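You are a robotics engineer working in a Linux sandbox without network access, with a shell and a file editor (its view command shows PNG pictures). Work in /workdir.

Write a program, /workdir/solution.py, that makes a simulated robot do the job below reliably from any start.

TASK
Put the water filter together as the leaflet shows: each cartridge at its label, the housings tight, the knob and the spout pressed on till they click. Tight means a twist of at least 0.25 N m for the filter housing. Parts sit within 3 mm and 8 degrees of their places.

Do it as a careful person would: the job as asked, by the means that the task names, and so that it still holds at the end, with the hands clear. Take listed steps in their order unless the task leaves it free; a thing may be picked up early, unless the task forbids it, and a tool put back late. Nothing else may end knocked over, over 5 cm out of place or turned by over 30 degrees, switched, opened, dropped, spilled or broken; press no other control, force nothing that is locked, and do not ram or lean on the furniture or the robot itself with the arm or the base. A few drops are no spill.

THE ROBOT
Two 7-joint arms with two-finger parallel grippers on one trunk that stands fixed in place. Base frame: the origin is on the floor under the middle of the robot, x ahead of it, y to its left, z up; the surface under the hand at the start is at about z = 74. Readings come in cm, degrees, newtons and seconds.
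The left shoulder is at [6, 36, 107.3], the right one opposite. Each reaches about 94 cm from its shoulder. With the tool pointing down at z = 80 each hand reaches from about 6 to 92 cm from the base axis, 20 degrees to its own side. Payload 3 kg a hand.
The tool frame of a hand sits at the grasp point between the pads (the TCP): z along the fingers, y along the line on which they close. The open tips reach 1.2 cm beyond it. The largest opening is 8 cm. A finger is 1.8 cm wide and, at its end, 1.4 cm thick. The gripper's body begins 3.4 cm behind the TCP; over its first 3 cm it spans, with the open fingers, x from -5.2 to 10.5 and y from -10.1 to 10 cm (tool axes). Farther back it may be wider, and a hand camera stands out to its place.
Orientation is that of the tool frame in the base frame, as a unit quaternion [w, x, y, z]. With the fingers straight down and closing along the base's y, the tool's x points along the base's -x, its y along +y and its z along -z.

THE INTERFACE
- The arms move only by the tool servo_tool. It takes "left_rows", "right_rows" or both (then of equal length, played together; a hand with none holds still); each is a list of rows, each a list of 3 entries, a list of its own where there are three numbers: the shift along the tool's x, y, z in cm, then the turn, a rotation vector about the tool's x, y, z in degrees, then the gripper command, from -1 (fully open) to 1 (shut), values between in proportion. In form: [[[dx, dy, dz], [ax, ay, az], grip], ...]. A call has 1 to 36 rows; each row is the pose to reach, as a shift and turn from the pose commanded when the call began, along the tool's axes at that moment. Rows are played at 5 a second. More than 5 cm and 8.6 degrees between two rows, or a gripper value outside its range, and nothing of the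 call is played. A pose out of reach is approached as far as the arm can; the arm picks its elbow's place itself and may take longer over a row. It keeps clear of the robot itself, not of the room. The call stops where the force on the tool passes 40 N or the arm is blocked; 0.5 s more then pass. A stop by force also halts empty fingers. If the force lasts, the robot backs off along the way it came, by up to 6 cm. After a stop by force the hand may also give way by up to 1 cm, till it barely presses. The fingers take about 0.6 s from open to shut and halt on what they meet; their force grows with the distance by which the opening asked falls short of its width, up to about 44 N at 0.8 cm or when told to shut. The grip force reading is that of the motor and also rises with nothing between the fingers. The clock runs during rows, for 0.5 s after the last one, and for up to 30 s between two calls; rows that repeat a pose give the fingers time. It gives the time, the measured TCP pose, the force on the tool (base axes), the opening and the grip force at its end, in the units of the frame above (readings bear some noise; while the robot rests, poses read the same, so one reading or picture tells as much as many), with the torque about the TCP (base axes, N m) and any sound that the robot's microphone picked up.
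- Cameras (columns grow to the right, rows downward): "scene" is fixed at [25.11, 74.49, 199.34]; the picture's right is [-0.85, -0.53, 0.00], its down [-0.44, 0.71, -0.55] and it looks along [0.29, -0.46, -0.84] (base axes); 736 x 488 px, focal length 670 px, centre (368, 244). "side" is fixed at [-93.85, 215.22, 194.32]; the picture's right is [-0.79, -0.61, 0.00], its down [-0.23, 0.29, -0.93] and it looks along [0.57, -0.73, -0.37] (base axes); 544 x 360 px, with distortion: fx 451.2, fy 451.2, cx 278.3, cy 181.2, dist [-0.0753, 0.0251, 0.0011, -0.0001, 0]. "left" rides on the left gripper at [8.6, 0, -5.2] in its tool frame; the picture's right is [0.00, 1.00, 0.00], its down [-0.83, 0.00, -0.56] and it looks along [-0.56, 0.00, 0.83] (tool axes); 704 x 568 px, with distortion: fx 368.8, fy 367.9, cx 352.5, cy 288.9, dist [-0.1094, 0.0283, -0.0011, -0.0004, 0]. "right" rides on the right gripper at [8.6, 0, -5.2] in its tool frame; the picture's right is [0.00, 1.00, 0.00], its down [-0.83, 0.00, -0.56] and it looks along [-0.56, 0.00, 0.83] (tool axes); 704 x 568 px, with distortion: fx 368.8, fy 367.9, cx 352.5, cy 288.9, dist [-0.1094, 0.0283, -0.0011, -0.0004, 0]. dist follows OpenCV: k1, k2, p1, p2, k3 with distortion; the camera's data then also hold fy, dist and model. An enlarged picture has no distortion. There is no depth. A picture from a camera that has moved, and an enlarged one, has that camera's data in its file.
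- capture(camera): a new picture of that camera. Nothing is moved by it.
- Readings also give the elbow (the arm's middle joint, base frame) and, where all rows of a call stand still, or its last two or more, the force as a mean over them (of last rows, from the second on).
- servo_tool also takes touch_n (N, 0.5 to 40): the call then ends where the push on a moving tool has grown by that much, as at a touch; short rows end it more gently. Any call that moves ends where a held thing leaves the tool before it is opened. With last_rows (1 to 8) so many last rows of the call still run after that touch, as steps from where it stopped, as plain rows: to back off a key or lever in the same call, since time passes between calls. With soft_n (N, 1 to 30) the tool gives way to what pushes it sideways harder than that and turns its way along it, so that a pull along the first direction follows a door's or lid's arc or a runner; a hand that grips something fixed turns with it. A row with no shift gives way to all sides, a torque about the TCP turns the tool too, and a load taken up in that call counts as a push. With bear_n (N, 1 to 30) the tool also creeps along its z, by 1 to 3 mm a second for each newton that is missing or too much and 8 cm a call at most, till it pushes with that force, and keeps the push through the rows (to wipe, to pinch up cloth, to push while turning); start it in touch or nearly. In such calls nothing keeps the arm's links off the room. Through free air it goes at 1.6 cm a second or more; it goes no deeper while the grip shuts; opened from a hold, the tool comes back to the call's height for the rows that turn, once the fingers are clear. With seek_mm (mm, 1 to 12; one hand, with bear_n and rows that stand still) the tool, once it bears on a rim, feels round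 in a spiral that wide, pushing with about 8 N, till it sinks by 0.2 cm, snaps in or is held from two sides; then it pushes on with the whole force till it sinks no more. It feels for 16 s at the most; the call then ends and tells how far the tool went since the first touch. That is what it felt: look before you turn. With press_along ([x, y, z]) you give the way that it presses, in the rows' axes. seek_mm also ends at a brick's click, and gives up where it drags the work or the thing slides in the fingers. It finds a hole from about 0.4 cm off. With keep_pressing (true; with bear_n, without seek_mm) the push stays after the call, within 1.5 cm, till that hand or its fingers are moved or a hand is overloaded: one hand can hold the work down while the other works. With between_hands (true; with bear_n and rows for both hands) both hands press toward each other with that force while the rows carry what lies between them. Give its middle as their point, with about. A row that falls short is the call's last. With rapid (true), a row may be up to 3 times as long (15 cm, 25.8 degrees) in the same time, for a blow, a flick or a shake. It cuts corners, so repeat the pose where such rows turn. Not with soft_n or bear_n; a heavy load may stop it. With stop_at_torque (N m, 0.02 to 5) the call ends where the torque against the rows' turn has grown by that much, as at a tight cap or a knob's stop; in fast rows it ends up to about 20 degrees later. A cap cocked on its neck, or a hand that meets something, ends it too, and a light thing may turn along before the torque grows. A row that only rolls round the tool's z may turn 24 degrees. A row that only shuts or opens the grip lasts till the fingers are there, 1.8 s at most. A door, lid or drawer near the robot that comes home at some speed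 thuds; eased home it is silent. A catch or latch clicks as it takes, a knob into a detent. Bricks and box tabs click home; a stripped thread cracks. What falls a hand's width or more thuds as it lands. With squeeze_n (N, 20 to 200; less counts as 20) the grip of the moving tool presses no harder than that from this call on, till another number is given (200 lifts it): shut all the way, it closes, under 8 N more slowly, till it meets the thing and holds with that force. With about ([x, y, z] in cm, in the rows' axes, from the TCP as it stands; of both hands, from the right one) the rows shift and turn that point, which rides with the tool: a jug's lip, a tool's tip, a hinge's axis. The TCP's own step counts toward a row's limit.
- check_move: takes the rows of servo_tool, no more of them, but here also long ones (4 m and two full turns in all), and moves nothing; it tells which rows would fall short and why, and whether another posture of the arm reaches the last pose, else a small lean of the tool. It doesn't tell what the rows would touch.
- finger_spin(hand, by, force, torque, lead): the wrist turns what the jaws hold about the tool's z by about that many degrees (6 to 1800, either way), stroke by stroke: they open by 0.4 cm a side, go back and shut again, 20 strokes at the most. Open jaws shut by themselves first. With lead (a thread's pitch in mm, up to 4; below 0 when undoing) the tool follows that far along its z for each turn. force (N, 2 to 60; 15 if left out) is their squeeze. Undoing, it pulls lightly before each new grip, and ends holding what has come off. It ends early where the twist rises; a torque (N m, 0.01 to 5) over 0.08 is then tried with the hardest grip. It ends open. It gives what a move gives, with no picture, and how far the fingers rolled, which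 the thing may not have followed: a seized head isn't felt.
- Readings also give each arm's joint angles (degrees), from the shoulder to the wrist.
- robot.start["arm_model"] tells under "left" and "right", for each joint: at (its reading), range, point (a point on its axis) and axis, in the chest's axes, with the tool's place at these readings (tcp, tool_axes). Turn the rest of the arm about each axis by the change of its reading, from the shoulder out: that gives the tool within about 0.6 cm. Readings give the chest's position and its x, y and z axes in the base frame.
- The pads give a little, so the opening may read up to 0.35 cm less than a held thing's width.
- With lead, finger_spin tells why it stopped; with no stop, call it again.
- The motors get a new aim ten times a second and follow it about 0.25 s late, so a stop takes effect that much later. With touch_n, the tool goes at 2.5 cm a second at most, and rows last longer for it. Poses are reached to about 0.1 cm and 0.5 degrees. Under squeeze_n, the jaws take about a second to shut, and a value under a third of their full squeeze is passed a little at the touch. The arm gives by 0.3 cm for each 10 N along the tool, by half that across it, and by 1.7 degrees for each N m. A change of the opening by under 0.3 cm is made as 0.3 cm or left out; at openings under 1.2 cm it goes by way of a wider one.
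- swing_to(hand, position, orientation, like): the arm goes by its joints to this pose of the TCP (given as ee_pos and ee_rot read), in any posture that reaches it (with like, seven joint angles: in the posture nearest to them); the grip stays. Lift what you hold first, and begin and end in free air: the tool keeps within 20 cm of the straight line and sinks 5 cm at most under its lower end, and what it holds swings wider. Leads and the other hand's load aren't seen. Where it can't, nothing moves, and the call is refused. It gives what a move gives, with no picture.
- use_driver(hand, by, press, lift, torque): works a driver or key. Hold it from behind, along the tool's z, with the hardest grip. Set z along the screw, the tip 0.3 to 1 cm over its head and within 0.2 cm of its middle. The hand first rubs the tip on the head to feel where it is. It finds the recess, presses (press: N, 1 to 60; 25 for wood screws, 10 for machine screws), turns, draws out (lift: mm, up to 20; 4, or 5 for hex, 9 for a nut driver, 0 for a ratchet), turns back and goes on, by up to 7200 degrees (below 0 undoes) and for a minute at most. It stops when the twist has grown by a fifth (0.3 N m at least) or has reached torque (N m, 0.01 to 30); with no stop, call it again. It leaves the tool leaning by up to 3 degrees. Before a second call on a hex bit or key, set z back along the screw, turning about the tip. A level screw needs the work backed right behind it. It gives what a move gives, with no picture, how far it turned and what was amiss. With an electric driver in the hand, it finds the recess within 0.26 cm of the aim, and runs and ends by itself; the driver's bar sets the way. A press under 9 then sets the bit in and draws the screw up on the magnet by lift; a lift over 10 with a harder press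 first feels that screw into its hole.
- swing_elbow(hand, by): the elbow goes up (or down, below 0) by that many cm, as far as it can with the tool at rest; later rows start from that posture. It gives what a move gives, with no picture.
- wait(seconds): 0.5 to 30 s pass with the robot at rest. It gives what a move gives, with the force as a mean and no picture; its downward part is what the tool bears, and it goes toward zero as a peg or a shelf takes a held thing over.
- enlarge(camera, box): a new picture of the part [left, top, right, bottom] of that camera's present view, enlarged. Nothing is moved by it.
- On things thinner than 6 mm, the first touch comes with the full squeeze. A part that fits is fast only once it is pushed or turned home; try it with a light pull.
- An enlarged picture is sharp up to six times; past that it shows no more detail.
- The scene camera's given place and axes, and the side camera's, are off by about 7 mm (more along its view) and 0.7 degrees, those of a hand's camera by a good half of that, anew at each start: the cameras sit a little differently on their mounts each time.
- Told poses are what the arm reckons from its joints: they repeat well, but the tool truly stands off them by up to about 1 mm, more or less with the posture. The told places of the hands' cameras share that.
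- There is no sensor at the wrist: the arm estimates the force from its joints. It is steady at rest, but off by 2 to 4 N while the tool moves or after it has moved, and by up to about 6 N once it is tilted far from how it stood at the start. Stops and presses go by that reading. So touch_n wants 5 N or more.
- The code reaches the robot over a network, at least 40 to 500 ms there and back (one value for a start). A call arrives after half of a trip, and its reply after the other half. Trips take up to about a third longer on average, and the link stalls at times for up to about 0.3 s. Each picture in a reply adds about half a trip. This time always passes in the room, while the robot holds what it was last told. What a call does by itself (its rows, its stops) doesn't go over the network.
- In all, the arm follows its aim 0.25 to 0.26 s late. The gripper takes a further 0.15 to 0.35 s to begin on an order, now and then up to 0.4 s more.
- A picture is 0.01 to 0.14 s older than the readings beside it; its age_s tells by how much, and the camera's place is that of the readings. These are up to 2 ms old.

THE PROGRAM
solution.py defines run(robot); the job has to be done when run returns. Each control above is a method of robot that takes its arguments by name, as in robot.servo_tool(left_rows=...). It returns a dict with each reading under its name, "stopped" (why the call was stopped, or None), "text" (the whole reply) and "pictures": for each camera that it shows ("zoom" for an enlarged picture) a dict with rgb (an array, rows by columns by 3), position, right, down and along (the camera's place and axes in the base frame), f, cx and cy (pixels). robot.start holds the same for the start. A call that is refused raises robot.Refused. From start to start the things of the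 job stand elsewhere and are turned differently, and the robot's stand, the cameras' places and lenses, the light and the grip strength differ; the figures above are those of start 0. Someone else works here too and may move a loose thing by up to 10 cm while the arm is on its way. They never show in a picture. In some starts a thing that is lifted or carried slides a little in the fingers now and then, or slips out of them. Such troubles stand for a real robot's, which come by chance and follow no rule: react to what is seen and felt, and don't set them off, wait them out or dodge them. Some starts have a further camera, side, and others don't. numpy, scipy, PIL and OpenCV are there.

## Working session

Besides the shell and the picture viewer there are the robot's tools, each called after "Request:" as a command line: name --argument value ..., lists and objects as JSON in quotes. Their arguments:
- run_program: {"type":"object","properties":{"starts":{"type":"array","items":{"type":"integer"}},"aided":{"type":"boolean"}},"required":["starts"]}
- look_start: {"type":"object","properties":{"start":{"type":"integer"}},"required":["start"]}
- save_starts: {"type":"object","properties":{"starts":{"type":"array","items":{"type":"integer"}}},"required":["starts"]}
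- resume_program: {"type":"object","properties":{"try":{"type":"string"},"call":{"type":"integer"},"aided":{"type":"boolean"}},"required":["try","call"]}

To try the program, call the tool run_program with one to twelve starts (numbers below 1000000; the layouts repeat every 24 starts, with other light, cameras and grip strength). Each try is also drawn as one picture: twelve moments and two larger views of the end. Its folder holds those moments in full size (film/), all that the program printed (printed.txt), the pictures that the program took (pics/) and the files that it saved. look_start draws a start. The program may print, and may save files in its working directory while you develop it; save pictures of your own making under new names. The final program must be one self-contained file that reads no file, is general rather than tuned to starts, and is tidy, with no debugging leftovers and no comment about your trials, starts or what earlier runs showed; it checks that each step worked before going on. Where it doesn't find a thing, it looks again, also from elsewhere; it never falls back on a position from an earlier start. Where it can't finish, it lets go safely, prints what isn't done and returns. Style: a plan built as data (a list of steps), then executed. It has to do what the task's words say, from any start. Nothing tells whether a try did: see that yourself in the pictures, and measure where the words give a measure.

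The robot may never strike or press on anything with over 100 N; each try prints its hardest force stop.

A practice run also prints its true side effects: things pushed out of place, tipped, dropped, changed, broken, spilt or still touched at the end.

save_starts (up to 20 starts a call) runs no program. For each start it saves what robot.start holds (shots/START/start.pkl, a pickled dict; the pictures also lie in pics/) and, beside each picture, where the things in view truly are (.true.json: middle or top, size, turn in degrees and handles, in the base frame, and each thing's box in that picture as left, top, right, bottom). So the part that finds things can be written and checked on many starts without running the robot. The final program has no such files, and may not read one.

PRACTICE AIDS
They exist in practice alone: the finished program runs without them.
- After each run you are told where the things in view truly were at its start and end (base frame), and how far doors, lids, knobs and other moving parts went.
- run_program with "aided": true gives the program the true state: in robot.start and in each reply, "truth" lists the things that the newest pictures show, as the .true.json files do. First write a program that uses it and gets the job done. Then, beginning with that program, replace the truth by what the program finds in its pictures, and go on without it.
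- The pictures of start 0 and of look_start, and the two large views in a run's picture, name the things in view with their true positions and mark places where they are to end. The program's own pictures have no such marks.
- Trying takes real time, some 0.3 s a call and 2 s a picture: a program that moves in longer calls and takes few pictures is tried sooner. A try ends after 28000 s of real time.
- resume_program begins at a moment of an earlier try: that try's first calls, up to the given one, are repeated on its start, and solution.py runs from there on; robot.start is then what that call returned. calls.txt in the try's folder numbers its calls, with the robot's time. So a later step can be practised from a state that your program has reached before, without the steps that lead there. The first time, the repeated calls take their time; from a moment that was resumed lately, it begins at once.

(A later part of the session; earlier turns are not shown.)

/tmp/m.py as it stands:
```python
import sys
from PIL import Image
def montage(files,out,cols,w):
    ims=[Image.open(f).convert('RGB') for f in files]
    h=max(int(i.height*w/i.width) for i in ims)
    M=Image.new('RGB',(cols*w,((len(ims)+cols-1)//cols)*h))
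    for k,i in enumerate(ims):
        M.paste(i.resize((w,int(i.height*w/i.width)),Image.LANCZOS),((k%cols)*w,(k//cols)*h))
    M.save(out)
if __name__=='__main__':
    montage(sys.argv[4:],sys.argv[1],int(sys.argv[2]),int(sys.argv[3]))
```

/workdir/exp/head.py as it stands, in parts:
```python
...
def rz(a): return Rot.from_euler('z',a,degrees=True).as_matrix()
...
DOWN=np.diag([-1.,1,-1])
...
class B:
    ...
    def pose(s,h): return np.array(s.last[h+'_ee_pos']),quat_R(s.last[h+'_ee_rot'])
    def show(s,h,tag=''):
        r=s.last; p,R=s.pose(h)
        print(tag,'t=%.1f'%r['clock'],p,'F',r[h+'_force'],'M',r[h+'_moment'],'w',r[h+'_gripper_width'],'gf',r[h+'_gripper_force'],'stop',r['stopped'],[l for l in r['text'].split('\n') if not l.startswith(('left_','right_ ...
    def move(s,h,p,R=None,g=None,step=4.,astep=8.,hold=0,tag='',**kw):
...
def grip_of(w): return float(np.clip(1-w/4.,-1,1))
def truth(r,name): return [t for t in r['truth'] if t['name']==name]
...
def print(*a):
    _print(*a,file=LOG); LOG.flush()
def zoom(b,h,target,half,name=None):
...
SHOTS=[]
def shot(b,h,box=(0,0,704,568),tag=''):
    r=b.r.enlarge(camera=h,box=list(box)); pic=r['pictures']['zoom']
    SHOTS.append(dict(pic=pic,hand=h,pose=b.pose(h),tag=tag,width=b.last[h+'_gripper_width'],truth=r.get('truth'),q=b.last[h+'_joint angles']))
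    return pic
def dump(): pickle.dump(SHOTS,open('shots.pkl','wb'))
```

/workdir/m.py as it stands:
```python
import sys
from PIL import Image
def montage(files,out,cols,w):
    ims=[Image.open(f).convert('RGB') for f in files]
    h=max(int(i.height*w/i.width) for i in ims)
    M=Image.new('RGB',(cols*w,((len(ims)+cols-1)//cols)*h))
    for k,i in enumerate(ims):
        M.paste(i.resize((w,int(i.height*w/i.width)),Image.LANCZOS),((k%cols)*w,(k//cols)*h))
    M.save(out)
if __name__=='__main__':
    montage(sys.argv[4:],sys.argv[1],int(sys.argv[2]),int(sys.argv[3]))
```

```bash
cd /workdir
cat exp/head.py > solution.py; cat >> solution.py <<'EOF'
def run(robot):
    b=B(robot); S=robot.start
    C=np.array([68.0,0.0,77.5]); RB=rz(-93.5)
    at=lambda u,v,z: C+RB@np.array([u,v,z])
    Z=np.array([0,0,1.])
    def tr(name):
        print('TRUTH',[(t['centre'],t['yaw'],t['tilt']) for t in SHOTS[-1]['truth'] if t['name']==name])
    def fine(h,p,R):
        b.move(h,p,R,hold=1)
        q,_=b.pose(h); b.move(h,b.cmd[h][0]+np.array(p)-q,R,hold=1)
    b.move('right',[45,-45,105],DOWN)
    h='left'; RL=rz(90)@DOWN
    seals=sorted([np.array(t['centre']) for t in truth(S,'housing seal')],key=lambda c:c[1])
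    for c,u,off in zip(seals,(5,-3.5,-12),(0,.1,.2)):
        R=rz(-60)@DOWN
        b.move(h,c+16*Z,R,g=grip_of(7.2))
        fine(h,c+3*Z,R)
        b.move(h,c+.7*Z,step=1,hold=1)
        b.move(h,c+.7*Z,g=1,squeeze_n=20,hold=2,tag='grip')
        b.move(h,c+12*Z,hold=2,tag='lift'); shot(b,h); tr('housing seal')
        R=rz(-60)@DOWN
        b.move(h,at(u+off,0,10),R)
        fine(h,at(u+off,0,3.0),R); shot(b,h); tr('housing seal')
        b.move(h,b.cmd[h][0]-1.7*Z,step=.2,touch_n=6,hold=2,tag='down'); shot(b,h); tr('housing seal')
        b.move(h,b.cmd[h][0],g=grip_of(6.8),hold=3,tag='open')
        b.move(h,at(u,0,12)); shot(b,h); tr('housing seal')
        b.move(h,at(u,0,18))
    for name,u,off in (('carbon cartridge',-3.5,0),('sediment cartridge',-12,.15)):
        c=np.array(truth(S,name)[0]['centre']); R=rz(-30)@DOWN
        b.move(h,[c[0],c[1],98],R,g=grip_of(6))
        fine(h,c+7*Z,R)
        b.move(h,c+3*Z,step=1,hold=1)
        b.move(h,c+3*Z,g=1,squeeze_n=25,hold=2,tag='grip')
        b.move(h,[c[0],c[1],100],hold=2,tag='lift'); shot(b,h); tr(name)
        b.move(h,at(u,0,22))
        fine(h,at(u+off,0,7.75+3.3),R); shot(b,h); tr(name)
        b.move(h,b.cmd[h][0]-3.8*Z,step=.2,touch_n=10,hold=2,tag='down'); shot(b,h); tr(name)
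        b.move(h,b.cmd[h][0],g=grip_of(5),hold=3,tag='open')
        b.move(h,at(u,0,20)); shot(b,h); tr(name)
    b.move(h,[45,40,105],DOWN)
    dump()
EOF
```

```text
(no output)
```

Request:
run_program --starts '[6]' --aided true

```text
start 6: the program ran to its end; ended at 130 s after 85 calls; force stops 6, the hardest at 45 N; side effects: none; picture: runs/007_start6/film.png
truly, at the start (base frame, cm): filter base middle [68.0, 0.0, 77.1], turned -94.0 degrees; housing seal middle [62.7, 41.3, 76.3], turned -97.0 degrees; sediment cartridge middle [70.0, 34.1, 79.9], turned -176.0 degrees; housing seal middle [61.6, 32.8, 76.3], turned -97.0 degrees; carbon cartridge middle [73.9, 22.2, 79.9], turned -130.0 degrees; housing seal middle [60.6, 24.4, 76.3], turned -97.0 degrees; mineral cartridge middle [77.3, 48.7, 75.9], turned 173.0 degrees; spout collar middle [56.3, -17.8, 74.7], turned -22.0 degrees; filter housing middle [73.4, -24.9, 80.8], turned -88.0 degrees; filter housing middle [73.7, -33.7, 80.8], turned -88.0 degrees; filter housing middle [68.9, -49.1, 76.9], turned 178.0 degrees; flow knob middle [54.5, -24.3, 75.1], turned -83.0 degrees; swivel spout middle [62.6, -41.6, 83.2], turned -88.0 degrees; housing board middle [68.2, -33.9, 76.3], turned -88.0 degrees; cartridge board middle [66.6, 32.2, 75.2], turned -97.0 degrees; water filter leaflet middle [90.8, -1.8, 87.3], turned -91.0 degrees
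truly, at the end (base frame, cm): filter base middle [68.0, 0.0, 77.1], turned -94.0 degrees; housing seal middle [62.7, 39.6, 76.2], turned -52.0 degrees; sediment cartridge middle [69.6, 10.8, 84.0], turned 172.0 degrees; housing seal middle [61.8, 32.9, 76.4], turned -96.0 degrees; carbon cartridge middle [68.3, 3.5, 82.2], turned -134.0 degrees; housing seal middle [60.8, 24.5, 76.3], turned -89.0 degrees; mineral cartridge middle [77.3, 48.7, 75.9], turned 173.0 degrees; spout collar middle [56.3, -17.8, 74.7], turned -22.0 degrees; filter housing middle [73.4, -24.9, 80.8], turned -88.0 degrees; filter housing middle [73.7, -33.7, 80.8], turned -88.0 degrees; filter housing middle [68.9, -49.1, 76.9], turned 178.0 degrees; flow knob middle [54.5, -24.3, 75.1], turned -83.0 degrees; swivel spout middle [62.6, -41.6, 83.2], turned -88.0 degrees; cartridge board middle [66.7, 32.5, 75.2], turned -96.0 degrees; housing board middle [68.2, -33.9, 76.3], turned -88.0 degrees
```

```bash
cd /workdir; cut -c1-250 runs/007_start6/log.txt | sed 's/real [0-9.]* //; s/stop None \[\]//' | awk 'NR<=22 || NR>54' ; f=($(ls runs/007_start6/pics/*zoom.png)); python3 m.py v/a.png 4 440 ${f[@]:0:2} ${f[@]:8:2} ${f[@]:12:8}
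```

```text
 t=2.1 [ 44.91 -45.05 104.95] F [0.2, 2.4, -0.2] M [-0.25, 0.24, -0.02] w 8.0 gf 0.1 
 t=4.7 [60.6  24.44 92.28] F [1.4, -0.9, 1.8] M [0.07, 0.01, -0.07] w 7.19 gf 0.0 
 t=6.5 [60.6  24.43 79.29] F [-0.1, -1.6, 0.6] M [0.16, -0.22, 0.05] w 7.19 gf 0.1 
 t=7.7 [60.59 24.32 79.3 ] F [-0.4, 0.3, 0.2] M [-0.1, -0.32, 0.07] w 7.19 gf 0.1 
 t=9.3 [60.57 24.44 77.  ] F [0.1, -0.4, 1.7] M [-0.15, -0.1, -0.07] w 7.19 gf 0.1 
grip t=11.5 [60.65 24.41 77.04] F [0.4, -0.4, 1.1] M [-0.12, 0.0, -0.08] w 5.67 gf 22.3 
lift t=12.9 [60.57 24.41 84.57] F [1.2, -1.4, 0.7] M [0.19, 0.04, -0.07] w 3.69 gf 0.6 stop stopped in row 3 (left hand): the held thing left the tool; the commanded pose is now the measured one ['stopped in row 3 (left hand): the held thing
TRUTH [([62.7, 41.3, 76.3], -96.0, 0), ([61.8, 32.9, 76.3], -96.0, 0), ([60.8, 24.2, 76.4], -89.0, 3)]
 t=15.9 [67.65 -5.   87.54] F [0.7, 0.3, 0.6] M [0.0, -0.05, 0.06] w 0.0 gf 0.1 
 t=17.4 [67.67 -4.99 81.53] F [-0.1, -1.2, 2.0] M [0.12, -0.21, 0.2] w 0.0 gf 0.1 stop stopped in row 3 (left hand): the force on the tool passed its limit at 40 N (the readings are from after the stop); the commanded pose is now the measure
 t=18.6 [67.71 -5.01 81.53] F [-7.4, 4.6, 18.9] M [0.22, -0.03, 0.16] w 0.0 gf 0.1 stop None ['stops so far: 1, the hardest at 40 N']
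TRUTH [([62.7, 41.3, 76.3], -96.0, 0), ([61.8, 32.9, 76.3], -96.0, 0), ([60.8, 24.2, 76.4], -89.0, 3)]
down t=20.4 [67.77 -5.02 81.53] F [0.7, 1.0, 4.2] M [-0.02, -0.14, 0.09] w 0.0 gf 0.0 stop stopped in row 3 (left hand): the force on the tool changed by as much as was asked; the commanded pose now lies on the row's line, as far along as th
TRUTH [([62.7, 41.3, 76.3], -96.0, 0), ([61.8, 32.9, 76.3], -96.0, 0), ([60.8, 24.2, 76.4], -89.0, 3)]
open t=23.1 [67.75 -5.   81.48] F [-0.1, 0.8, 1.5] M [-0.03, -0.04, -0.05] w 6.76 gf 0.0 stop None ['stops so far: 1, the hardest at 40 N']
 t=24.3 [67.62 -5.01 89.46] F [-0.2, 0.3, 0.0] M [-0.02, -0.25, -0.02] w 6.76 gf 0.1 stop None ['stops so far: 1, the hardest at 40 N']
TRUTH [([62.7, 41.3, 76.3], -96.0, 0), ([61.8, 32.9, 76.3], -96.0, 0), ([60.8, 24.2, 76.4], -89.0, 3)]
 t=26.0 [67.65 -4.97 95.4 ] F [1.2, 0.2, -0.2] M [-0.04, 0.09, 0.09] w 6.76 gf 0.0 stop None ['stops so far: 1, the hardest at 40 N']
 t=28.8 [61.52 32.78 92.31] F [1.0, -0.9, 1.2] M [0.02, -0.08, -0.09] w 7.16 gf 0.1 stop None ['stops so far: 1, the hardest at 40 N']
 t=30.6 [61.71 32.8  81.26] F [-0.4, 0.5, 3.6] M [0.03, -0.32, 0.0] w 7.16 gf 0.0 stop stopped in row 5 (left hand): the force on the tool passed its limit at 40 N (the readings are from after the stop); the commanded pose is now the measure
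 t=31.8 [62.01 32.82 80.73] F [-1.0, 1.4, 26.4] M [0.67, -2.0, 0.1] w 7.16 gf 0.0 stop None ['stops so far: 2, the hardest at 40 N']
 t=33.1 [62.33 32.93 80.46] F [-1.3, -0.9, 1.8] M [-0.04, -0.16, 0.0] w 7.16 gf 0.1 stop stopped in row 3 (left hand): the force on the tool passed its limit at 43 N (the readings are from after the stop); the commanded pose is now the measu
 t=78.7 [73.94 22.24 86.93] F [-0.1, 0.6, 0.7] M [-0.04, 0.01, 0.12] w 6.17 gf 0.1 stop None ['stops so far: 6, the hardest at 45 N']
 t=80.7 [73.94 22.24 82.78] F [0.2, -0.6, 0.6] M [-0.02, -0.18, -0.05] w 6.17 gf 0.0 stop None ['stops so far: 6, the hardest at 45 N']
grip t=83.1 [73.95 22.25 82.81] F [0.1, 0.0, 1.0] M [-0.08, -0.18, 0.01] w 3.75 gf 20.8 stop None ['stops so far: 6, the hardest at 45 N']
lift t=85.3 [73.87 22.29 99.89] F [-0.2, -0.5, 1.4] M [0.07, -0.09, 0.03] w 3.72 gf 20.9 stop None ['stops so far: 6, the hardest at 45 N']
TRUTH [([73.9, 22.3, 97.0], -134.0, 0)]
 t=87.5 [68.14  3.76 99.4 ] F [1.2, 0.0, 0.8] M [0.0, 0.07, 0.09] w 3.72 gf 20.5 stop None ['stops so far: 6, the hardest at 45 N']
 t=89.1 [68.1   3.61 88.49] F [-0.3, -0.5, -0.1] M [0.09, -0.1, -0.09] w 3.72 gf 20.9 stop None ['stops so far: 6, the hardest at 45 N']
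 t=90.4 [68.24  3.5  88.59] F [-0.2, -0.6, 0.8] M [-0.01, -0.29, -0.04] w 3.72 gf 19.8 stop None ['stops so far: 6, the hardest at 45 N']
TRUTH [([68.3, 3.5, 85.7], -134.0, 0)]
down t=96.0 [68.25  3.51 85.12] F [-2.1, 1.1, 7.6] M [0.05, -0.01, 0.04] w 3.72 gf 20.2 stop None ['stops so far: 6, the hardest at 45 N']
TRUTH [([68.3, 3.5, 82.3], -134.0, 0)]
open t=98.9 [68.25  3.52 85.12] F [-0.1, -0.4, 2.1] M [0.05, -0.09, 0.05] w 5.02 gf 0.1 stop None ['stops so far: 6, the hardest at 45 N']
 t=100.5 [68.11  3.69 97.38] F [0.7, -1.1, -0.7] M [-0.01, -0.04, 0.15] w 5.02 gf 0.0 stop None ['stops so far: 6, the hardest at 45 N']
TRUTH [([68.3, 3.5, 82.2], -134.0, 0)]
 t=103.3 [69.99 34.19 97.85] F [1.1, -0.5, 0.0] M [0.07, 0.04, 0.16] w 6.04 gf 0.0 stop None ['stops so far: 6, the hardest at 45 N']
 t=104.9 [70.06 34.16 86.69] F [0.5, -1.4, 0.2] M [0.05, 0.03, -0.02] w 6.04 gf 0.0 stop None ['stops so far: 6, the hardest at 45 N']
 t=106.1 [69.97 34.13 86.91] F [-0.8, 0.1, 1.4] M [0.08, -0.09, -0.15] w 6.04 gf 0.0 stop None ['stops so far: 6, the hardest at 45 N']
 t=108.1 [70.02 34.17 82.72] F [0.1, 0.2, 1.5] M [-0.04, -0.1, 0.11] w 6.04 gf 0.0 stop None ['stops so far: 6, the hardest at 45 N']
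grip t=111.0 [70.02 34.18 82.73] F [-0.4, -0.2, 2.3] M [0.01, -0.24, 0.16] w 3.72 gf 19.9 stop None ['stops so far: 6, the hardest at 45 N']
lift t=113.2 [69.98 34.28 99.84] F [1.4, -1.0, 1.0] M [-0.13, 0.0, 0.12] w 3.72 gf 20.8 stop None ['stops so far: 6, the hardest at 45 N']
TRUTH [([70.4, 34.0, 97.1], -176.0, 0)]
 t=115.7 [68.66 12.17 99.34] F [0.9, -1.6, 0.4] M [0.04, 0.01, 0.01] w 3.72 gf 20.7 stop None ['stops so far: 6, the hardest at 45 N']
 t=117.3 [68.66 11.99 88.45] F [0.6, -0.9, 0.7] M [-0.01, -0.1, 0.02] w 3.72 gf 20.6 stop None ['stops so far: 6, the hardest at 45 N']
 t=118.5 [68.71 11.77 88.54] F [-0.1, -0.4, -0.2] M [-0.06, -0.1, -0.02] w 3.72 gf 20.3 stop None ['stops so far: 6, the hardest at 45 N']
TRUTH [([69.1, 11.6, 85.8], -176.0, 0)]
down t=121.3 [68.77 11.74 87.8 ] F [0.8, -0.2, 0.6] M [0.07, -0.05, 0.17] w 3.72 gf 20.4 stop stopped in row 8 (left hand): the force on the tool changed by as much as was asked; the commanded pose now lies on the row's line, as far along as
TRUTH [([69.1, 11.5, 85.0], -176.0, 1)]
open t=123.9 [68.77 11.74 87.8 ] F [0.7, -0.2, 0.6] M [0.05, -0.07, 0.17] w 5.02 gf 0.1 stop None ['stops so far: 6, the hardest at 45 N']
 t=125.3 [68.73 11.95 97.54] F [1.2, -0.8, -0.7] M [0.2, 0.1, 0.0] w 5.02 gf 0.0 stop None ['stops so far: 6, the hardest at 45 N']
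TRUTH [([69.6, 10.8, 84.0], 172.0, 19)]
 t=129.4 [ 45.12  40.02 105.05] F [0.4, -0.1, 0.3] M [0.09, -0.2, 0.11] w 5.02 gf 0.0 stop None ['stops so far: 6, the hardest at 45 N']
```

View /workdir/v/a.png

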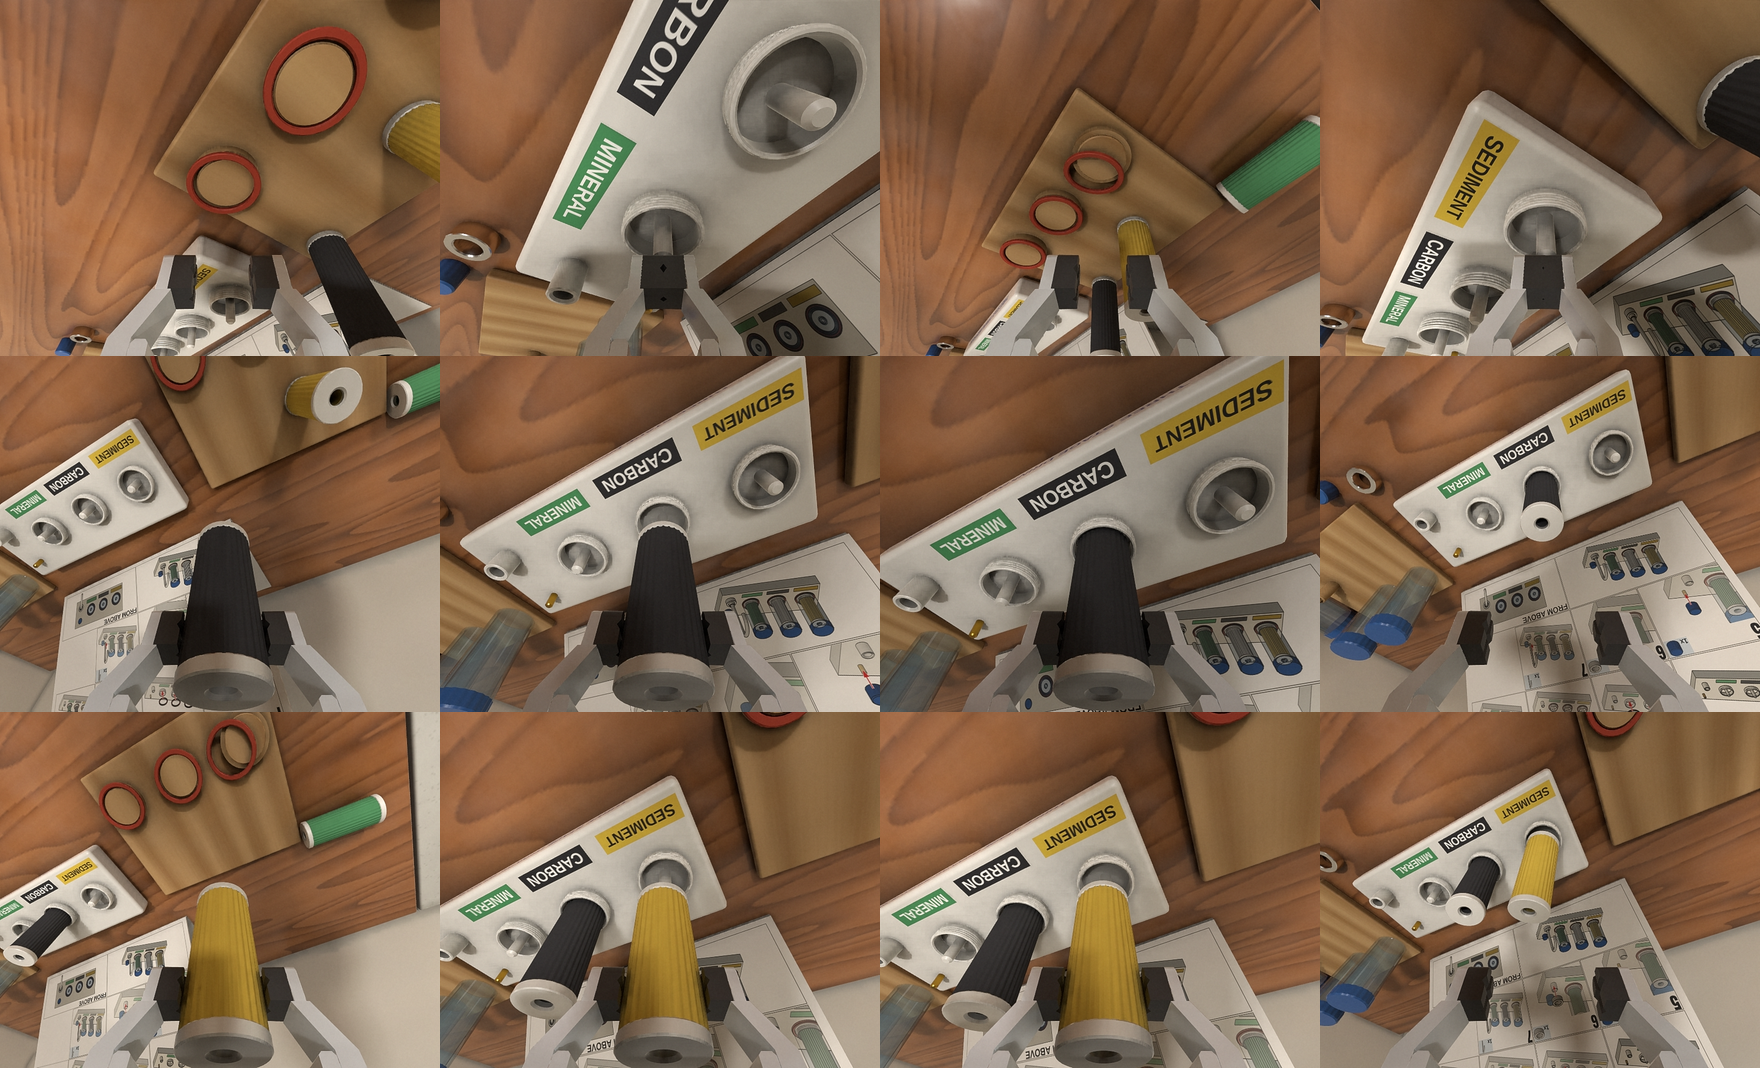

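```bash
cd /workdir; sed -i "s/and 'joints allow' not in l\])/and 'joints allow' not in l and 'stops so far' not in l and l!=r['stopped']])/" exp/head.py; cut -c1-200 runs/007_start6/log.txt | sed 's/real [0-9.]* //; s/stop None.*//' | awk 'NR>=37 && NR<=43'; python3 - <<'EOF'
from PIL import Image
import glob
f=sorted(glob.glob('/workdir/runs/007_start6/pics/*zoom.png'))
a=Image.open(f[0]); b=Image.open(f[1]); c=Image.open(f[12])
M=Image.new('RGB',(1500,500))
M.paste(a.crop((240,380,440,530)).resize((666,500),Image.LANCZOS).point(lambda v:min(255,v*2)),(0,0))
M.paste(b.crop((290,380,420,530)).resize((433,500),Image.LANCZOS).point(lambda v:min(255,v*2)),(666,0))
M.paste(Image.open('/workdir/runs/006_start3/pics/'+sorted(x.split('/')[-1] for x in glob.glob('/workdir/runs/006_start3/pics/*zoom.png'))[-2]).crop((440,380,560,530)).resize((400,500),Image.LANCZOS).point(lambda v:min(255,v*2)),(1100,0))
M.save('/workdir/v/a.png')
EOF
```

```text
 t=53.9 [62.65 41.38 79.31] F [0.8, 0.1, 1.3] M [-0.07, -0.06, 0.12] w 7.22 gf 0.1 
 t=55.1 [62.73 41.22 79.29] F [-0.6, -0.1, 1.2] M [-0.11, -0.15, 0.14] w 7.22 gf 0.1 
 t=56.7 [62.69 41.36 77.06] F [-0.6, 0.1, 2.4] M [-0.07, -0.25, 0.0] w 7.22 gf 0.2 
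grip t=58.9 [62.69 41.37 76.98] F [0.2, 0.5, 0.5] M [-0.07, -0.17, -0.04] w 5.67 gf 18.8 
lift t=60.4 [62.63 41.35 87.84] F [0.4, -0.5, 2.1] M [0.23, -0.1, 0.07] w 2.91 gf 0.1 stop stopped in row 3 (left hand): the held thing left the tool; the commanded pose is now the measured o
TRUTH [([62.7, 39.6, 76.2], -52.0, 17), ([61.8, 32.9, 76.4], -96.0, 1), ([60.8, 24.5, 76.3], -89.0, 0)]
 t=63.3 [68.83 11.75 87.52] F [0.2, 0.5, 0.7] M [-0.15, -0.22, 0.02] w 0.0 gf 5.3 
```

View /workdir/v/a.png

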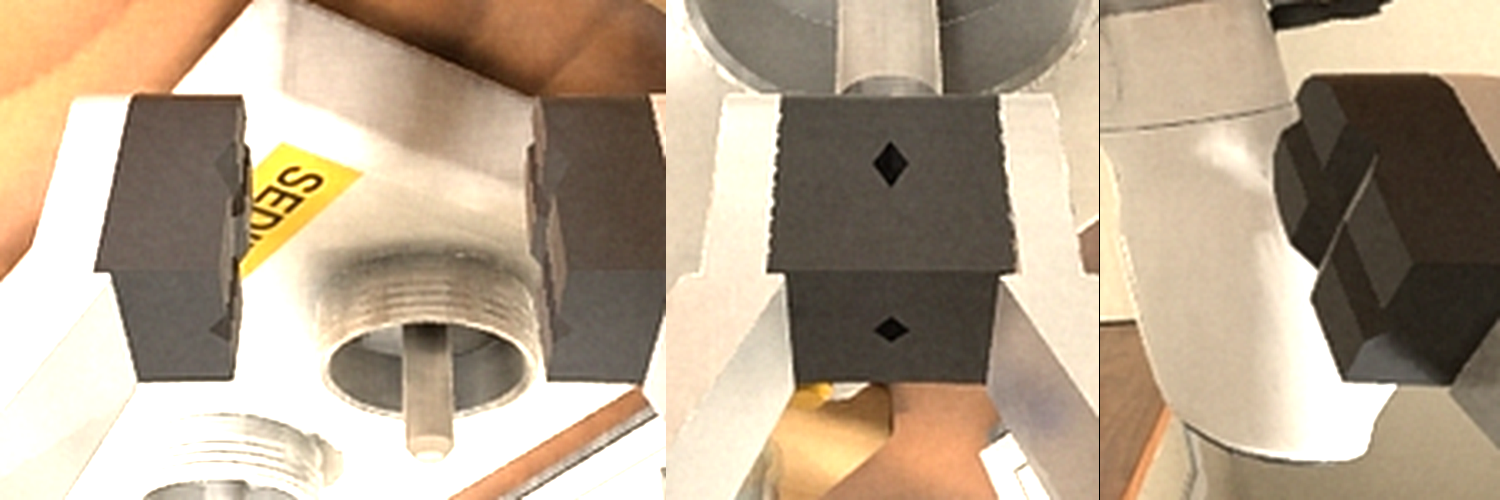

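```bash
cd /workdir; cat exp/head.py > solution.py; cat >> solution.py <<'EOF'
def run(robot):
    b=B(robot); S=robot.start
    Z=np.array([0,0,1.])
    def tr(name,c):
        print('TRUTH',[(t['centre'],t['yaw'],t['tilt']) for t in SHOTS[-1]['truth'] if t['name']==name and abs(t['centre'][1]-c[1])<4])
    def fine(h,p,R):
        b.move(h,p,R,hold=1)
        q,_=b.pose(h); b.move(h,b.cmd[h][0]+np.array(p)-q,R,hold=1)
    h='left'
    seals=sorted([np.array(t['centre']) for t in truth(S,'housing seal')],key=lambda c:c[1])
    first=seals[0][1]>20
    for c,(dz,f) in zip(seals,((.7,20),(.45,20),(.2,20)) if first else ((.7,44),(.45,44),(.2,44))):
        R=DOWN; print('---',dz,f)
        b.move(h,c+16*Z,R,g=grip_of(6.8))
        b.move(h,c+3*Z,R)
        b.move(h,c+dz*Z,step=.5,hold=1)
        b.move(h,c+dz*Z,g=1,squeeze_n=f,hold=2,tag='grip'); shot(b,h,(200,330,504,568))
        b.move(h,c+(dz+1)*Z,step=.2,hold=2,tag='lift1'); shot(b,h,(200,330,504,568)); tr('housing seal',c)
        b.move(h,c+(dz+10)*Z,step=3,hold=2,tag='lift2'); shot(b,h,(200,330,504,568)); tr('housing seal',c)
        if b.last['left_gripper_width']>5:
            b.move(h,c+(dz+1)*Z,step=2); b.move(h,c+(dz+.1)*Z,step=.3,touch_n=6)
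        b.move(h,b.cmd[h][0],g=grip_of(6.8),hold=2)
        b.move(h,c+16*Z)
    dump()
EOF
```

```text
(no output)
```

Request:
run_program --starts '[7,10]' --aided true

```text
start 7: the program ran to its end; ended at 39 s after 33 calls; force stops 0; side effects: none; picture: runs/008_start7/film.png
truly, at the start (base frame, cm): filter base middle [68.6, -0.6, 77.1], turned -85.0 degrees; housing seal middle [61.6, 38.0, 76.3], turned -90.0 degrees; sediment cartridge middle [82.8, 34.1, 78.7], turned 51.0 degrees; housing seal middle [61.7, 29.5, 76.3], turned -90.0 degrees; carbon cartridge middle [81.3, 23.5, 78.7], turned 2.0 degrees; housing seal middle [61.7, 21.0, 76.3], turned -90.0 degrees; mineral cartridge middle [74.3, 49.8, 75.9], turned 179.0 degrees; spout collar middle [55.1, -24.6, 74.7], turned 139.0 degrees; filter housing middle [74.8, -24.0, 78.0], turned 124.0 degrees; filter housing middle [71.7, -34.5, 78.1], turned -128.0 degrees; filter housing middle [80.3, -41.8, 77.6], turned 76.0 degrees; flow knob middle [60.8, -23.5, 76.3], turned -172.0 degrees; swivel spout middle [61.6, -40.5, 83.2], turned -90.0 degrees; cartridge board middle [66.7, 29.5, 75.2], turned -90.0 degrees; housing board middle [67.4, -33.0, 76.3], turned -90.0 degrees
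truly, at the end (base frame, cm): filter base middle [68.6, -0.6, 77.1], turned -85.0 degrees; housing seal middle [61.6, 38.1, 76.4], turned -85.0 degrees; sediment cartridge middle [82.8, 34.1, 78.7], turned 51.0 degrees; housing seal middle [61.3, 29.1, 76.4], turned -90.0 degrees; carbon cartridge middle [81.3, 23.5, 78.7], turned 2.0 degrees; housing seal middle [61.2, 20.8, 76.3], turned -90.0 degrees; mineral cartridge middle [74.3, 49.8, 75.9], turned 179.0 degrees; spout collar middle [55.1, -24.6, 74.7], turned 139.0 degrees; filter housing middle [75.1, -23.7, 78.0], turned 125.0 degrees; filter housing middle [71.7, -34.5, 78.1], turned -128.0 degrees; filter housing middle [80.3, -41.8, 77.6], turned 76.0 degrees; flow knob middle [60.8, -23.5, 76.3], turned -172.0 degrees; swivel spout middle [61.6, -40.5, 83.2], turned -90.0 degrees; cartridge board middle [66.0, 29.3, 75.2], turned -89.0 degrees; housing board middle [67.4, -33.0, 76.3], turned -90.0 degrees

start 10: the program ran to its end; ended at 40 s after 33 calls; force stops 1, the hardest at 40 N; side effects: none; picture: runs/008_start10/film.png
truly, at the start (base frame, cm): filter base middle [63.4, -11.7, 77.1], turned -90.0 degrees; housing seal middle [61.5, 30.2, 76.3], turned -94.0 degrees; sediment cartridge middle [78.7, 25.3, 78.7], turned 53.0 degrees; housing seal middle [60.9, 21.7, 76.3], turned -94.0 degrees; carbon cartridge middle [77.6, 14.3, 78.7], turned 145.0 degrees; housing seal middle [60.3, 13.2, 76.3], turned -94.0 degrees; mineral cartridge middle [82.4, 34.3, 75.9], turned 108.0 degrees; spout collar middle [71.7, -60.7, 74.7], turned 57.0 degrees; filter housing middle [72.3, -33.6, 80.8], turned -90.0 degrees; filter housing middle [72.3, -42.4, 80.8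], turned -90.0 degrees; filter housing middle [80.7, -45.7, 77.5], turned -41.0 degrees; flow knob middle [53.5, -31.5, 75.1], turned 105.0 degrees; swivel spout middle [61.0, -49.9, 83.2], turned -90.0 degrees; cartridge board middle [65.9, 21.3, 75.2], turned -94.0 degrees
truly, at the end (base frame, cm): filter base middle [63.4, -11.7, 77.1], turned -90.0 degrees; housing seal middle [62.0, 30.2, 76.3], turned -79.0 degrees; sediment cartridge middle [78.7, 25.3, 78.7], turned 53.0 degrees; housing seal middle [61.6, 21.7, 76.2], turned -101.0 degrees; carbon cartridge middle [77.6, 14.3, 78.7], turned 145.0 degrees; housing seal middle [59.8, 13.2, 76.4], turned -96.0 degrees; mineral cartridge middle [82.4, 34.3, 75.9], turned 108.0 degrees; spout collar middle [71.7, -60.7, 74.7], turned 57.0 degrees; filter housing middle [72.3, -33.6, 80.8], turned -90.0 degrees; filter housing middle [72.3, -42.4, 80.8], turned -90.0 degrees; filter housing middle [80.7, -45.7, 77.5], turned -41.0 degrees; flow knob middle [53.5, -31.5, 75.1], turned 105.0 degrees; swivel spout middle [61.0, -49.9, 83.2], turned -90.0 degrees; cartridge board middle [65.3, 21.6, 75.2], turned -95.0 degrees
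```

```bash
cd /workdir; for s in 7 10; do grep -E "^(---|grip|lift|TRUTH)" runs/008_start$s/log.txt | cut -c1-190 | sed 's/real [0-9.]* //; s/stop None.*//; s/M \[[^]]*\]//'; done;  f=($(ls runs/008_start7/pics/*zoom.png)); python3 m.py v/a.png 3 400 ${f[@]}
```

```text
--- 0.7 20
grip t=6.9 [61.68 21.01 76.99] F [1.4, -0.4, 1.5]  w 5.71 gf 16.7 
lift1 t=8.5 [61.7  21.06 78.08] F [0.6, 1.7, 0.0]  w 4.22 gf 0.2 stop stopped in row 6 (left hand): the held thing left the tool; the commanded pose is now the 
TRUTH [([61.7, 20.4, 76.5], -88.0, 2)]
lift2 t=10.2 [61.7  20.99 86.94] F [0.8, 0.1, -0.3]  w 0.82 gf 0.3 
TRUTH [([61.7, 20.6, 76.3], -89.0, 0)]
--- 0.45 20
grip t=19.9 [61.72 29.46 76.78] F [-0.2, -0.9, 1.7]  w 5.71 gf 20.6 
lift1 t=22.1 [61.76 29.55 77.63] F [0.2, 0.0, -3.1]  w 5.41 gf 22.1 
TRUTH [([61.7, 29.5, 76.9], -90.0, 2)]
lift2 t=23.7 [61.76 29.48 82.98] F [1.2, -0.1, 0.9]  w 3.3 gf 0.0 stop stopped in row 2 (left hand): the held thing left the tool; the commanded pose is now the 
TRUTH [([61.6, 29.5, 76.3], -90.0, 0)]
--- 0.2 20
grip t=33.0 [61.57 38.   76.49] F [2.3, 0.1, 0.6]  w 5.71 gf 20.9 
lift1 t=35.1 [61.62 38.   77.4 ] F [0.5, 0.3, -3.2]  w 5.41 gf 21.0 
TRUTH [([61.6, 38.0, 77.1], -90.0, 1)]
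lift2 t=36.6 [61.61 38.01 86.55] F [1.0, 0.2, 0.5]  w 3.73 gf 0.1 stop stopped in row 5 (left hand): the held thing left the tool; the commanded pose is now the
TRUTH [([61.6, 38.1, 76.4], -85.0, 10)]
--- 0.7 44
grip t=7.0 [60.27 13.16 76.97] F [1.0, 0.9, 0.2]  w 5.34 gf 42.0 
lift1 t=9.1 [60.23 13.17 77.96] F [-0.4, 0.3, -2.3]  w 5.34 gf 41.7 
TRUTH [([60.2, 13.1, 77.4], -94.0, 3)]
lift2 t=10.8 [60.29 13.09 86.94] F [-0.7, -0.6, 1.3]  w 2.34 gf 0.0 stop stopped in row 5 (left hand): the held thing left the tool; the commanded pose is now t
TRUTH [([60.0, 12.9, 76.5], -96.0, 4)]
--- 0.45 44
grip t=19.9 [60.9  21.75 76.78] F [-0.2, 0.4, 1.6]  w 5.58 gf 42.1 
lift1 t=22.5 [60.88 21.71 77.76] F [-0.1, 0.8, 1.0]  w 5.52 gf 42.4 
TRUTH [([61.7, 21.7, 76.6], -102.0, 15)]
lift2 t=23.6 [60.92 21.77 82.97] F [-0.8, -0.2, -1.1]  w 0.0 gf 0.0 stop stopped in row 2 (left hand): the held thing left the tool; the commanded pose is now 
TRUTH [([61.6, 21.7, 76.3], -101.0, 15)]
--- 0.2 44
grip t=32.7 [61.56 30.26 76.59] F [0.3, 1.0, 0.9]  w 5.61 gf 41.6 
lift1 t=35.2 [61.6  30.2  77.65] F [-0.3, 0.7, 1.2]  w 3.09 gf 1.0 stop stopped in row 7 (left hand): the force on the tool passed its limit at 40 N (the readi
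TRUTH [([62.0, 30.2, 76.6], -79.0, 0)]
lift2 t=36.9 [61.46 30.24 86.47] F [-0.8, 0.4, 0.6]  w 2.52 gf 41.8 
TRUTH [([61.8, 30.2, 85.4], -79.0, 1)]
```

View /workdir/v/a.png

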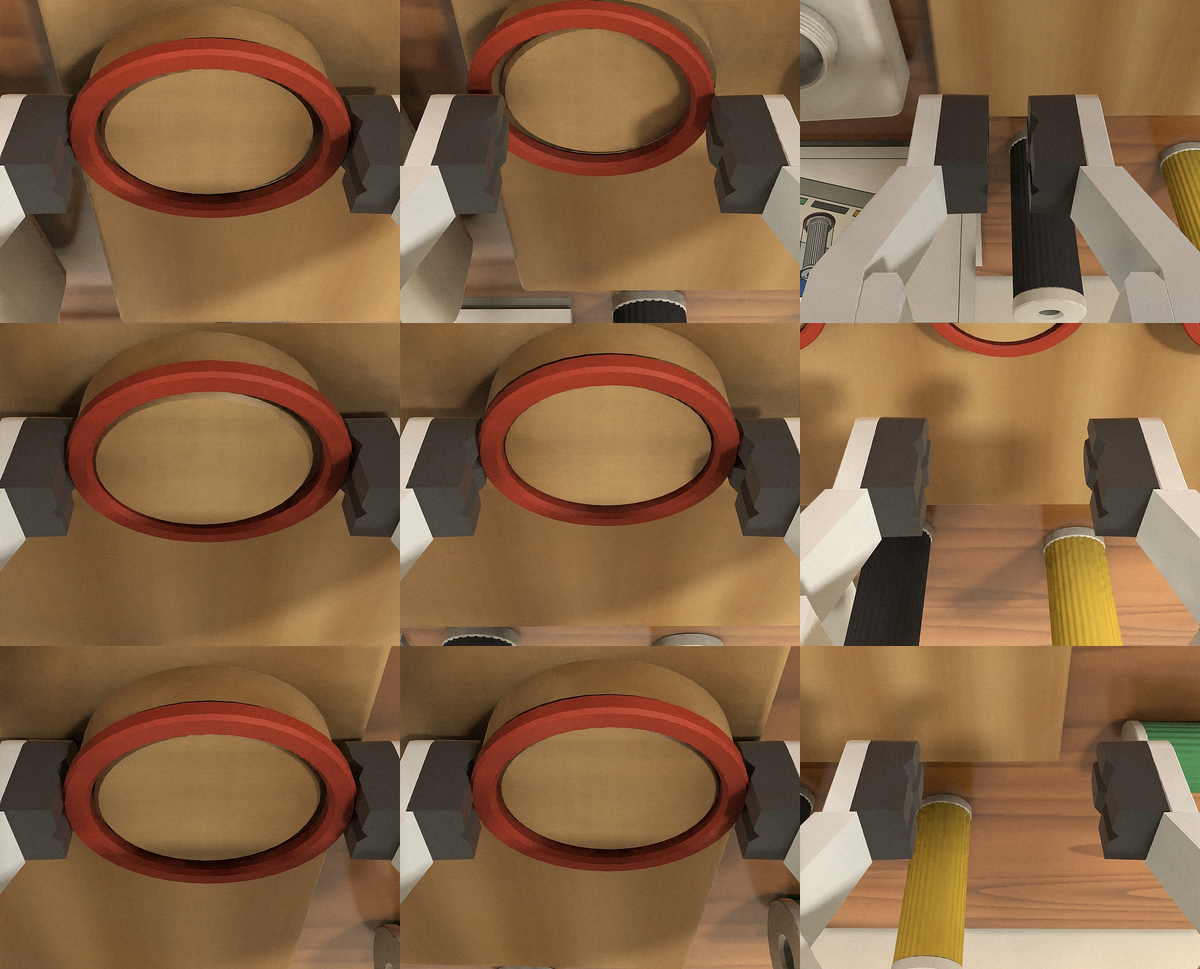

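```bash
cd /workdir
cat exp/head.py > solution.py; cat >> solution.py <<'EOF'
def run(robot):
    b=B(robot); S=robot.start
    Z=np.array([0,0,1.])
    def tr(name,c):
        print('TRUTH',[(t['centre'],t['yaw'],t['tilt'],t['size']) for t in SHOTS[-1]['truth'] if t['name']==name and np.hypot(*(np.array(t['centre'])-c)[:2])<4])
    def fine(h,p,R):
        b.move(h,p,R,hold=1)
        q,_=b.pose(h); b.move(h,b.cmd[h][0]+np.array(p)-q,R,hold=1)
    h='left'
    seals=sorted([np.array(t['centre']) for t in truth(S,'housing seal')],key=lambda c:c[1])
    first=seals[0][1]>22
    C=np.array([65.1,4.7,77.5]) if first else np.array([68.6,-.6,77.5]); RB=rz(-95.7 if first else -85)
    at=lambda u,v,z: C+RB@np.array([u,v,z])
    b.move('right',[45,-45,105],DOWN)
    for c,(dz,w),u in zip(seals,((.5,5.7),(.5,5.6),(.5,5.5)) if first else ((.5,5.4),(.5,5.2),(.5,5.65)),(5,-3.5,-12)):
        R=DOWN; print('---',dz,w)
        b.move(h,c+16*Z,R,g=grip_of(6.8))
        b.move(h,c+3*Z,R)
        b.move(h,c+dz*Z,step=.5,hold=1)
        b.move(h,c+dz*Z,g=grip_of(w),hold=2,tag='grip'); shot(b,h,(200,330,504,568))
        b.move(h,c+(dz+1)*Z,step=.2,hold=2,tag='lift1')
        b.move(h,c+(dz+12)*Z,step=3,hold=2,tag='lift2'); shot(b,h,(200,330,504,568)); tr('housing seal',c)
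        b.move(h,at(u,0,10),R,step=3)
        fine(h,at(u,0,3.0),R); shot(b,h,(200,300,504,538)); tr('housing seal',at(u,0,0))
        b.move(h,b.cmd[h][0]-1.7*Z,step=.2,touch_n=6,hold=2,tag='down'); shot(b,h,(200,300,504,538)); tr('housing seal',at(u,0,0))
        b.move(h,b.cmd[h][0],g=grip_of(6.8),hold=3,tag='open')
        b.move(h,at(u,0,4)); shot(b,h,(200,300,504,538)); tr('housing seal',at(u,0,0))
        b.move(h,at(u,0,15))
    dump()
EOF
```

```text
(no output)
```

Request:
run_program --starts '[7,8]' --aided true

```text
start 7: the program ran to its end; ended at 69 s after 55 calls; force stops 0; side effects: none; picture: runs/009_start7/film.png
truly, at the start (base frame, cm): filter base middle [68.6, -0.6, 77.1], turned -85.0 degrees; housing seal middle [61.6, 38.0, 76.3], turned -90.0 degrees; sediment cartridge middle [82.8, 34.1, 78.7], turned 51.0 degrees; housing seal middle [61.7, 29.5, 76.3], turned -90.0 degrees; carbon cartridge middle [81.3, 23.5, 78.7], turned 2.0 degrees; housing seal middle [61.7, 21.0, 76.3], turned -90.0 degrees; mineral cartridge middle [74.3, 49.8, 75.9], turned 179.0 degrees; spout collar middle [55.1, -24.6, 74.7], turned 139.0 degrees; filter housing middle [74.8, -24.0, 78.0], turned 124.0 degrees; filter housing middle [71.7, -34.5, 78.1], turned -128.0 degrees; filter housing middle [80.3, -41.8, 77.6], turned 76.0 degrees; flow knob middle [60.8, -23.5, 76.3], turned -172.0 degrees; swivel spout middle [61.6, -40.5, 83.2], turned -90.0 degrees; cartridge board middle [66.7, 29.5, 75.2], turned -90.0 degrees; housing board middle [67.4, -33.0, 76.3], turned -90.0 degrees
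truly, at the end (base frame, cm): filter base middle [68.6, -0.6, 77.1], turned -85.0 degrees; housing seal middle [61.3, 37.3, 76.2], turned -99.0 degrees; sediment cartridge middle [82.8, 34.1, 78.7], turned 51.0 degrees; housing seal middle [60.4, 30.5, 76.3], turned -84.0 degrees; carbon cartridge middle [81.3, 23.5, 78.7], turned 2.0 degrees; housing seal middle [60.9, 21.0, 76.2], turned -94.0 degrees; mineral cartridge middle [74.3, 49.8, 75.9], turned 179.0 degrees; spout collar middle [55.1, -24.6, 74.7], turned 139.0 degrees; filter housing middle [75.7, -24.0, 78.0], turned 118.0 degrees; filter housing middle [71.7, -34.5, 78.1], turned -128.0 degrees; filter housing middle [80.3, -41.8, 77.6], turned 76.0 degrees; flow knob middle [60.8, -23.5, 76.3], turned -172.0 degrees; swivel spout middle [61.6, -40.5, 83.2], turned -90.0 degrees; cartridge board middle [65.4, 30.3, 75.2], turned -92.0 degrees; water filter leaflet middle [90.4, -1.5, 87.3], turned -90.0 degrees; housing board middle [67.4, -33.0, 76.3], turned -90.0 degrees

start 8: the program ran to its end; ended at 74 s after 55 calls; force stops 0; side effects: none; picture: runs/009_start8/film.png
truly, at the start (base frame, cm): filter base middle [65.1, 4.7, 77.1], turned -96.0 degrees; housing seal middle [62.4, 43.5, 76.3], turned -90.0 degrees; sediment cartridge middle [74.9, 38.4, 79.9], turned 106.0 degrees; housing seal middle [62.4, 35.0, 76.3], turned -90.0 degrees; carbon cartridge middle [73.7, 28.1, 79.9], turned 125.0 degrees; housing seal middle [62.4, 26.5, 76.3], turned -90.0 degrees; mineral cartridge middle [81.3, 40.1, 78.7], turned -64.0 degrees; spout collar middle [52.6, -9.9, 74.7], turned 1.0 degrees; filter housing middle [75.5, -19.3, 78.0], turned 148.0 degrees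; filter housing middle [72.9, -28.0, 80.8], turned -90.0 degrees; filter housing middle [81.5, -40.9, 76.9], turned 69.0 degrees; flow knob middle [64.7, -22.2, 76.3], turned -155.0 degrees; swivel spout middle [61.6, -35.5, 83.2], turned -90.0 degrees; housing board middle [67.4, -28.0, 76.3], turned -90.0 degrees; cartridge board middle [67.4, 35.0, 75.2], turned -90.0 degrees
truly, at the end (base frame, cm): filter base middle [65.1, 4.7, 77.1], turned -96.0 degrees; housing seal middle [62.3, 43.5, 76.3], turned -90.0 degrees; sediment cartridge middle [74.9, 38.4, 79.9], turned 106.0 degrees; housing seal middle [62.4, 35.0, 76.3], turned -90.0 degrees; carbon cartridge middle [73.7, 28.1, 79.9], turned 125.0 degrees; housing seal middle [62.5, 25.1, 76.2], turned -90.0 degrees; mineral cartridge middle [81.3, 40.1, 78.7], turned -64.0 degrees; spout collar middle [52.6, -9.9, 74.7], turned 1.0 degrees; filter housing middle [75.5, -19.3, 78.0], turned 148.0 degrees; filter housing middle [72.9, -28.0, 80.8], turned -90.0 degrees; filter housing middle [81.5, -40.9, 76.9], turned 69.0 degrees; flow knob middle [64.7, -22.2, 76.3], turned -155.0 degrees; swivel spout middle [61.6, -35.5, 83.2], turned -90.0 degrees; cartridge board middle [67.4, 35.0, 75.2], turned -90.0 degrees; water filter leaflet middle [91.6, 4.8, 87.3], turned -90.0 degrees; housing board middle [67.4, -28.0, 76.3], turned -90.0 degrees
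```

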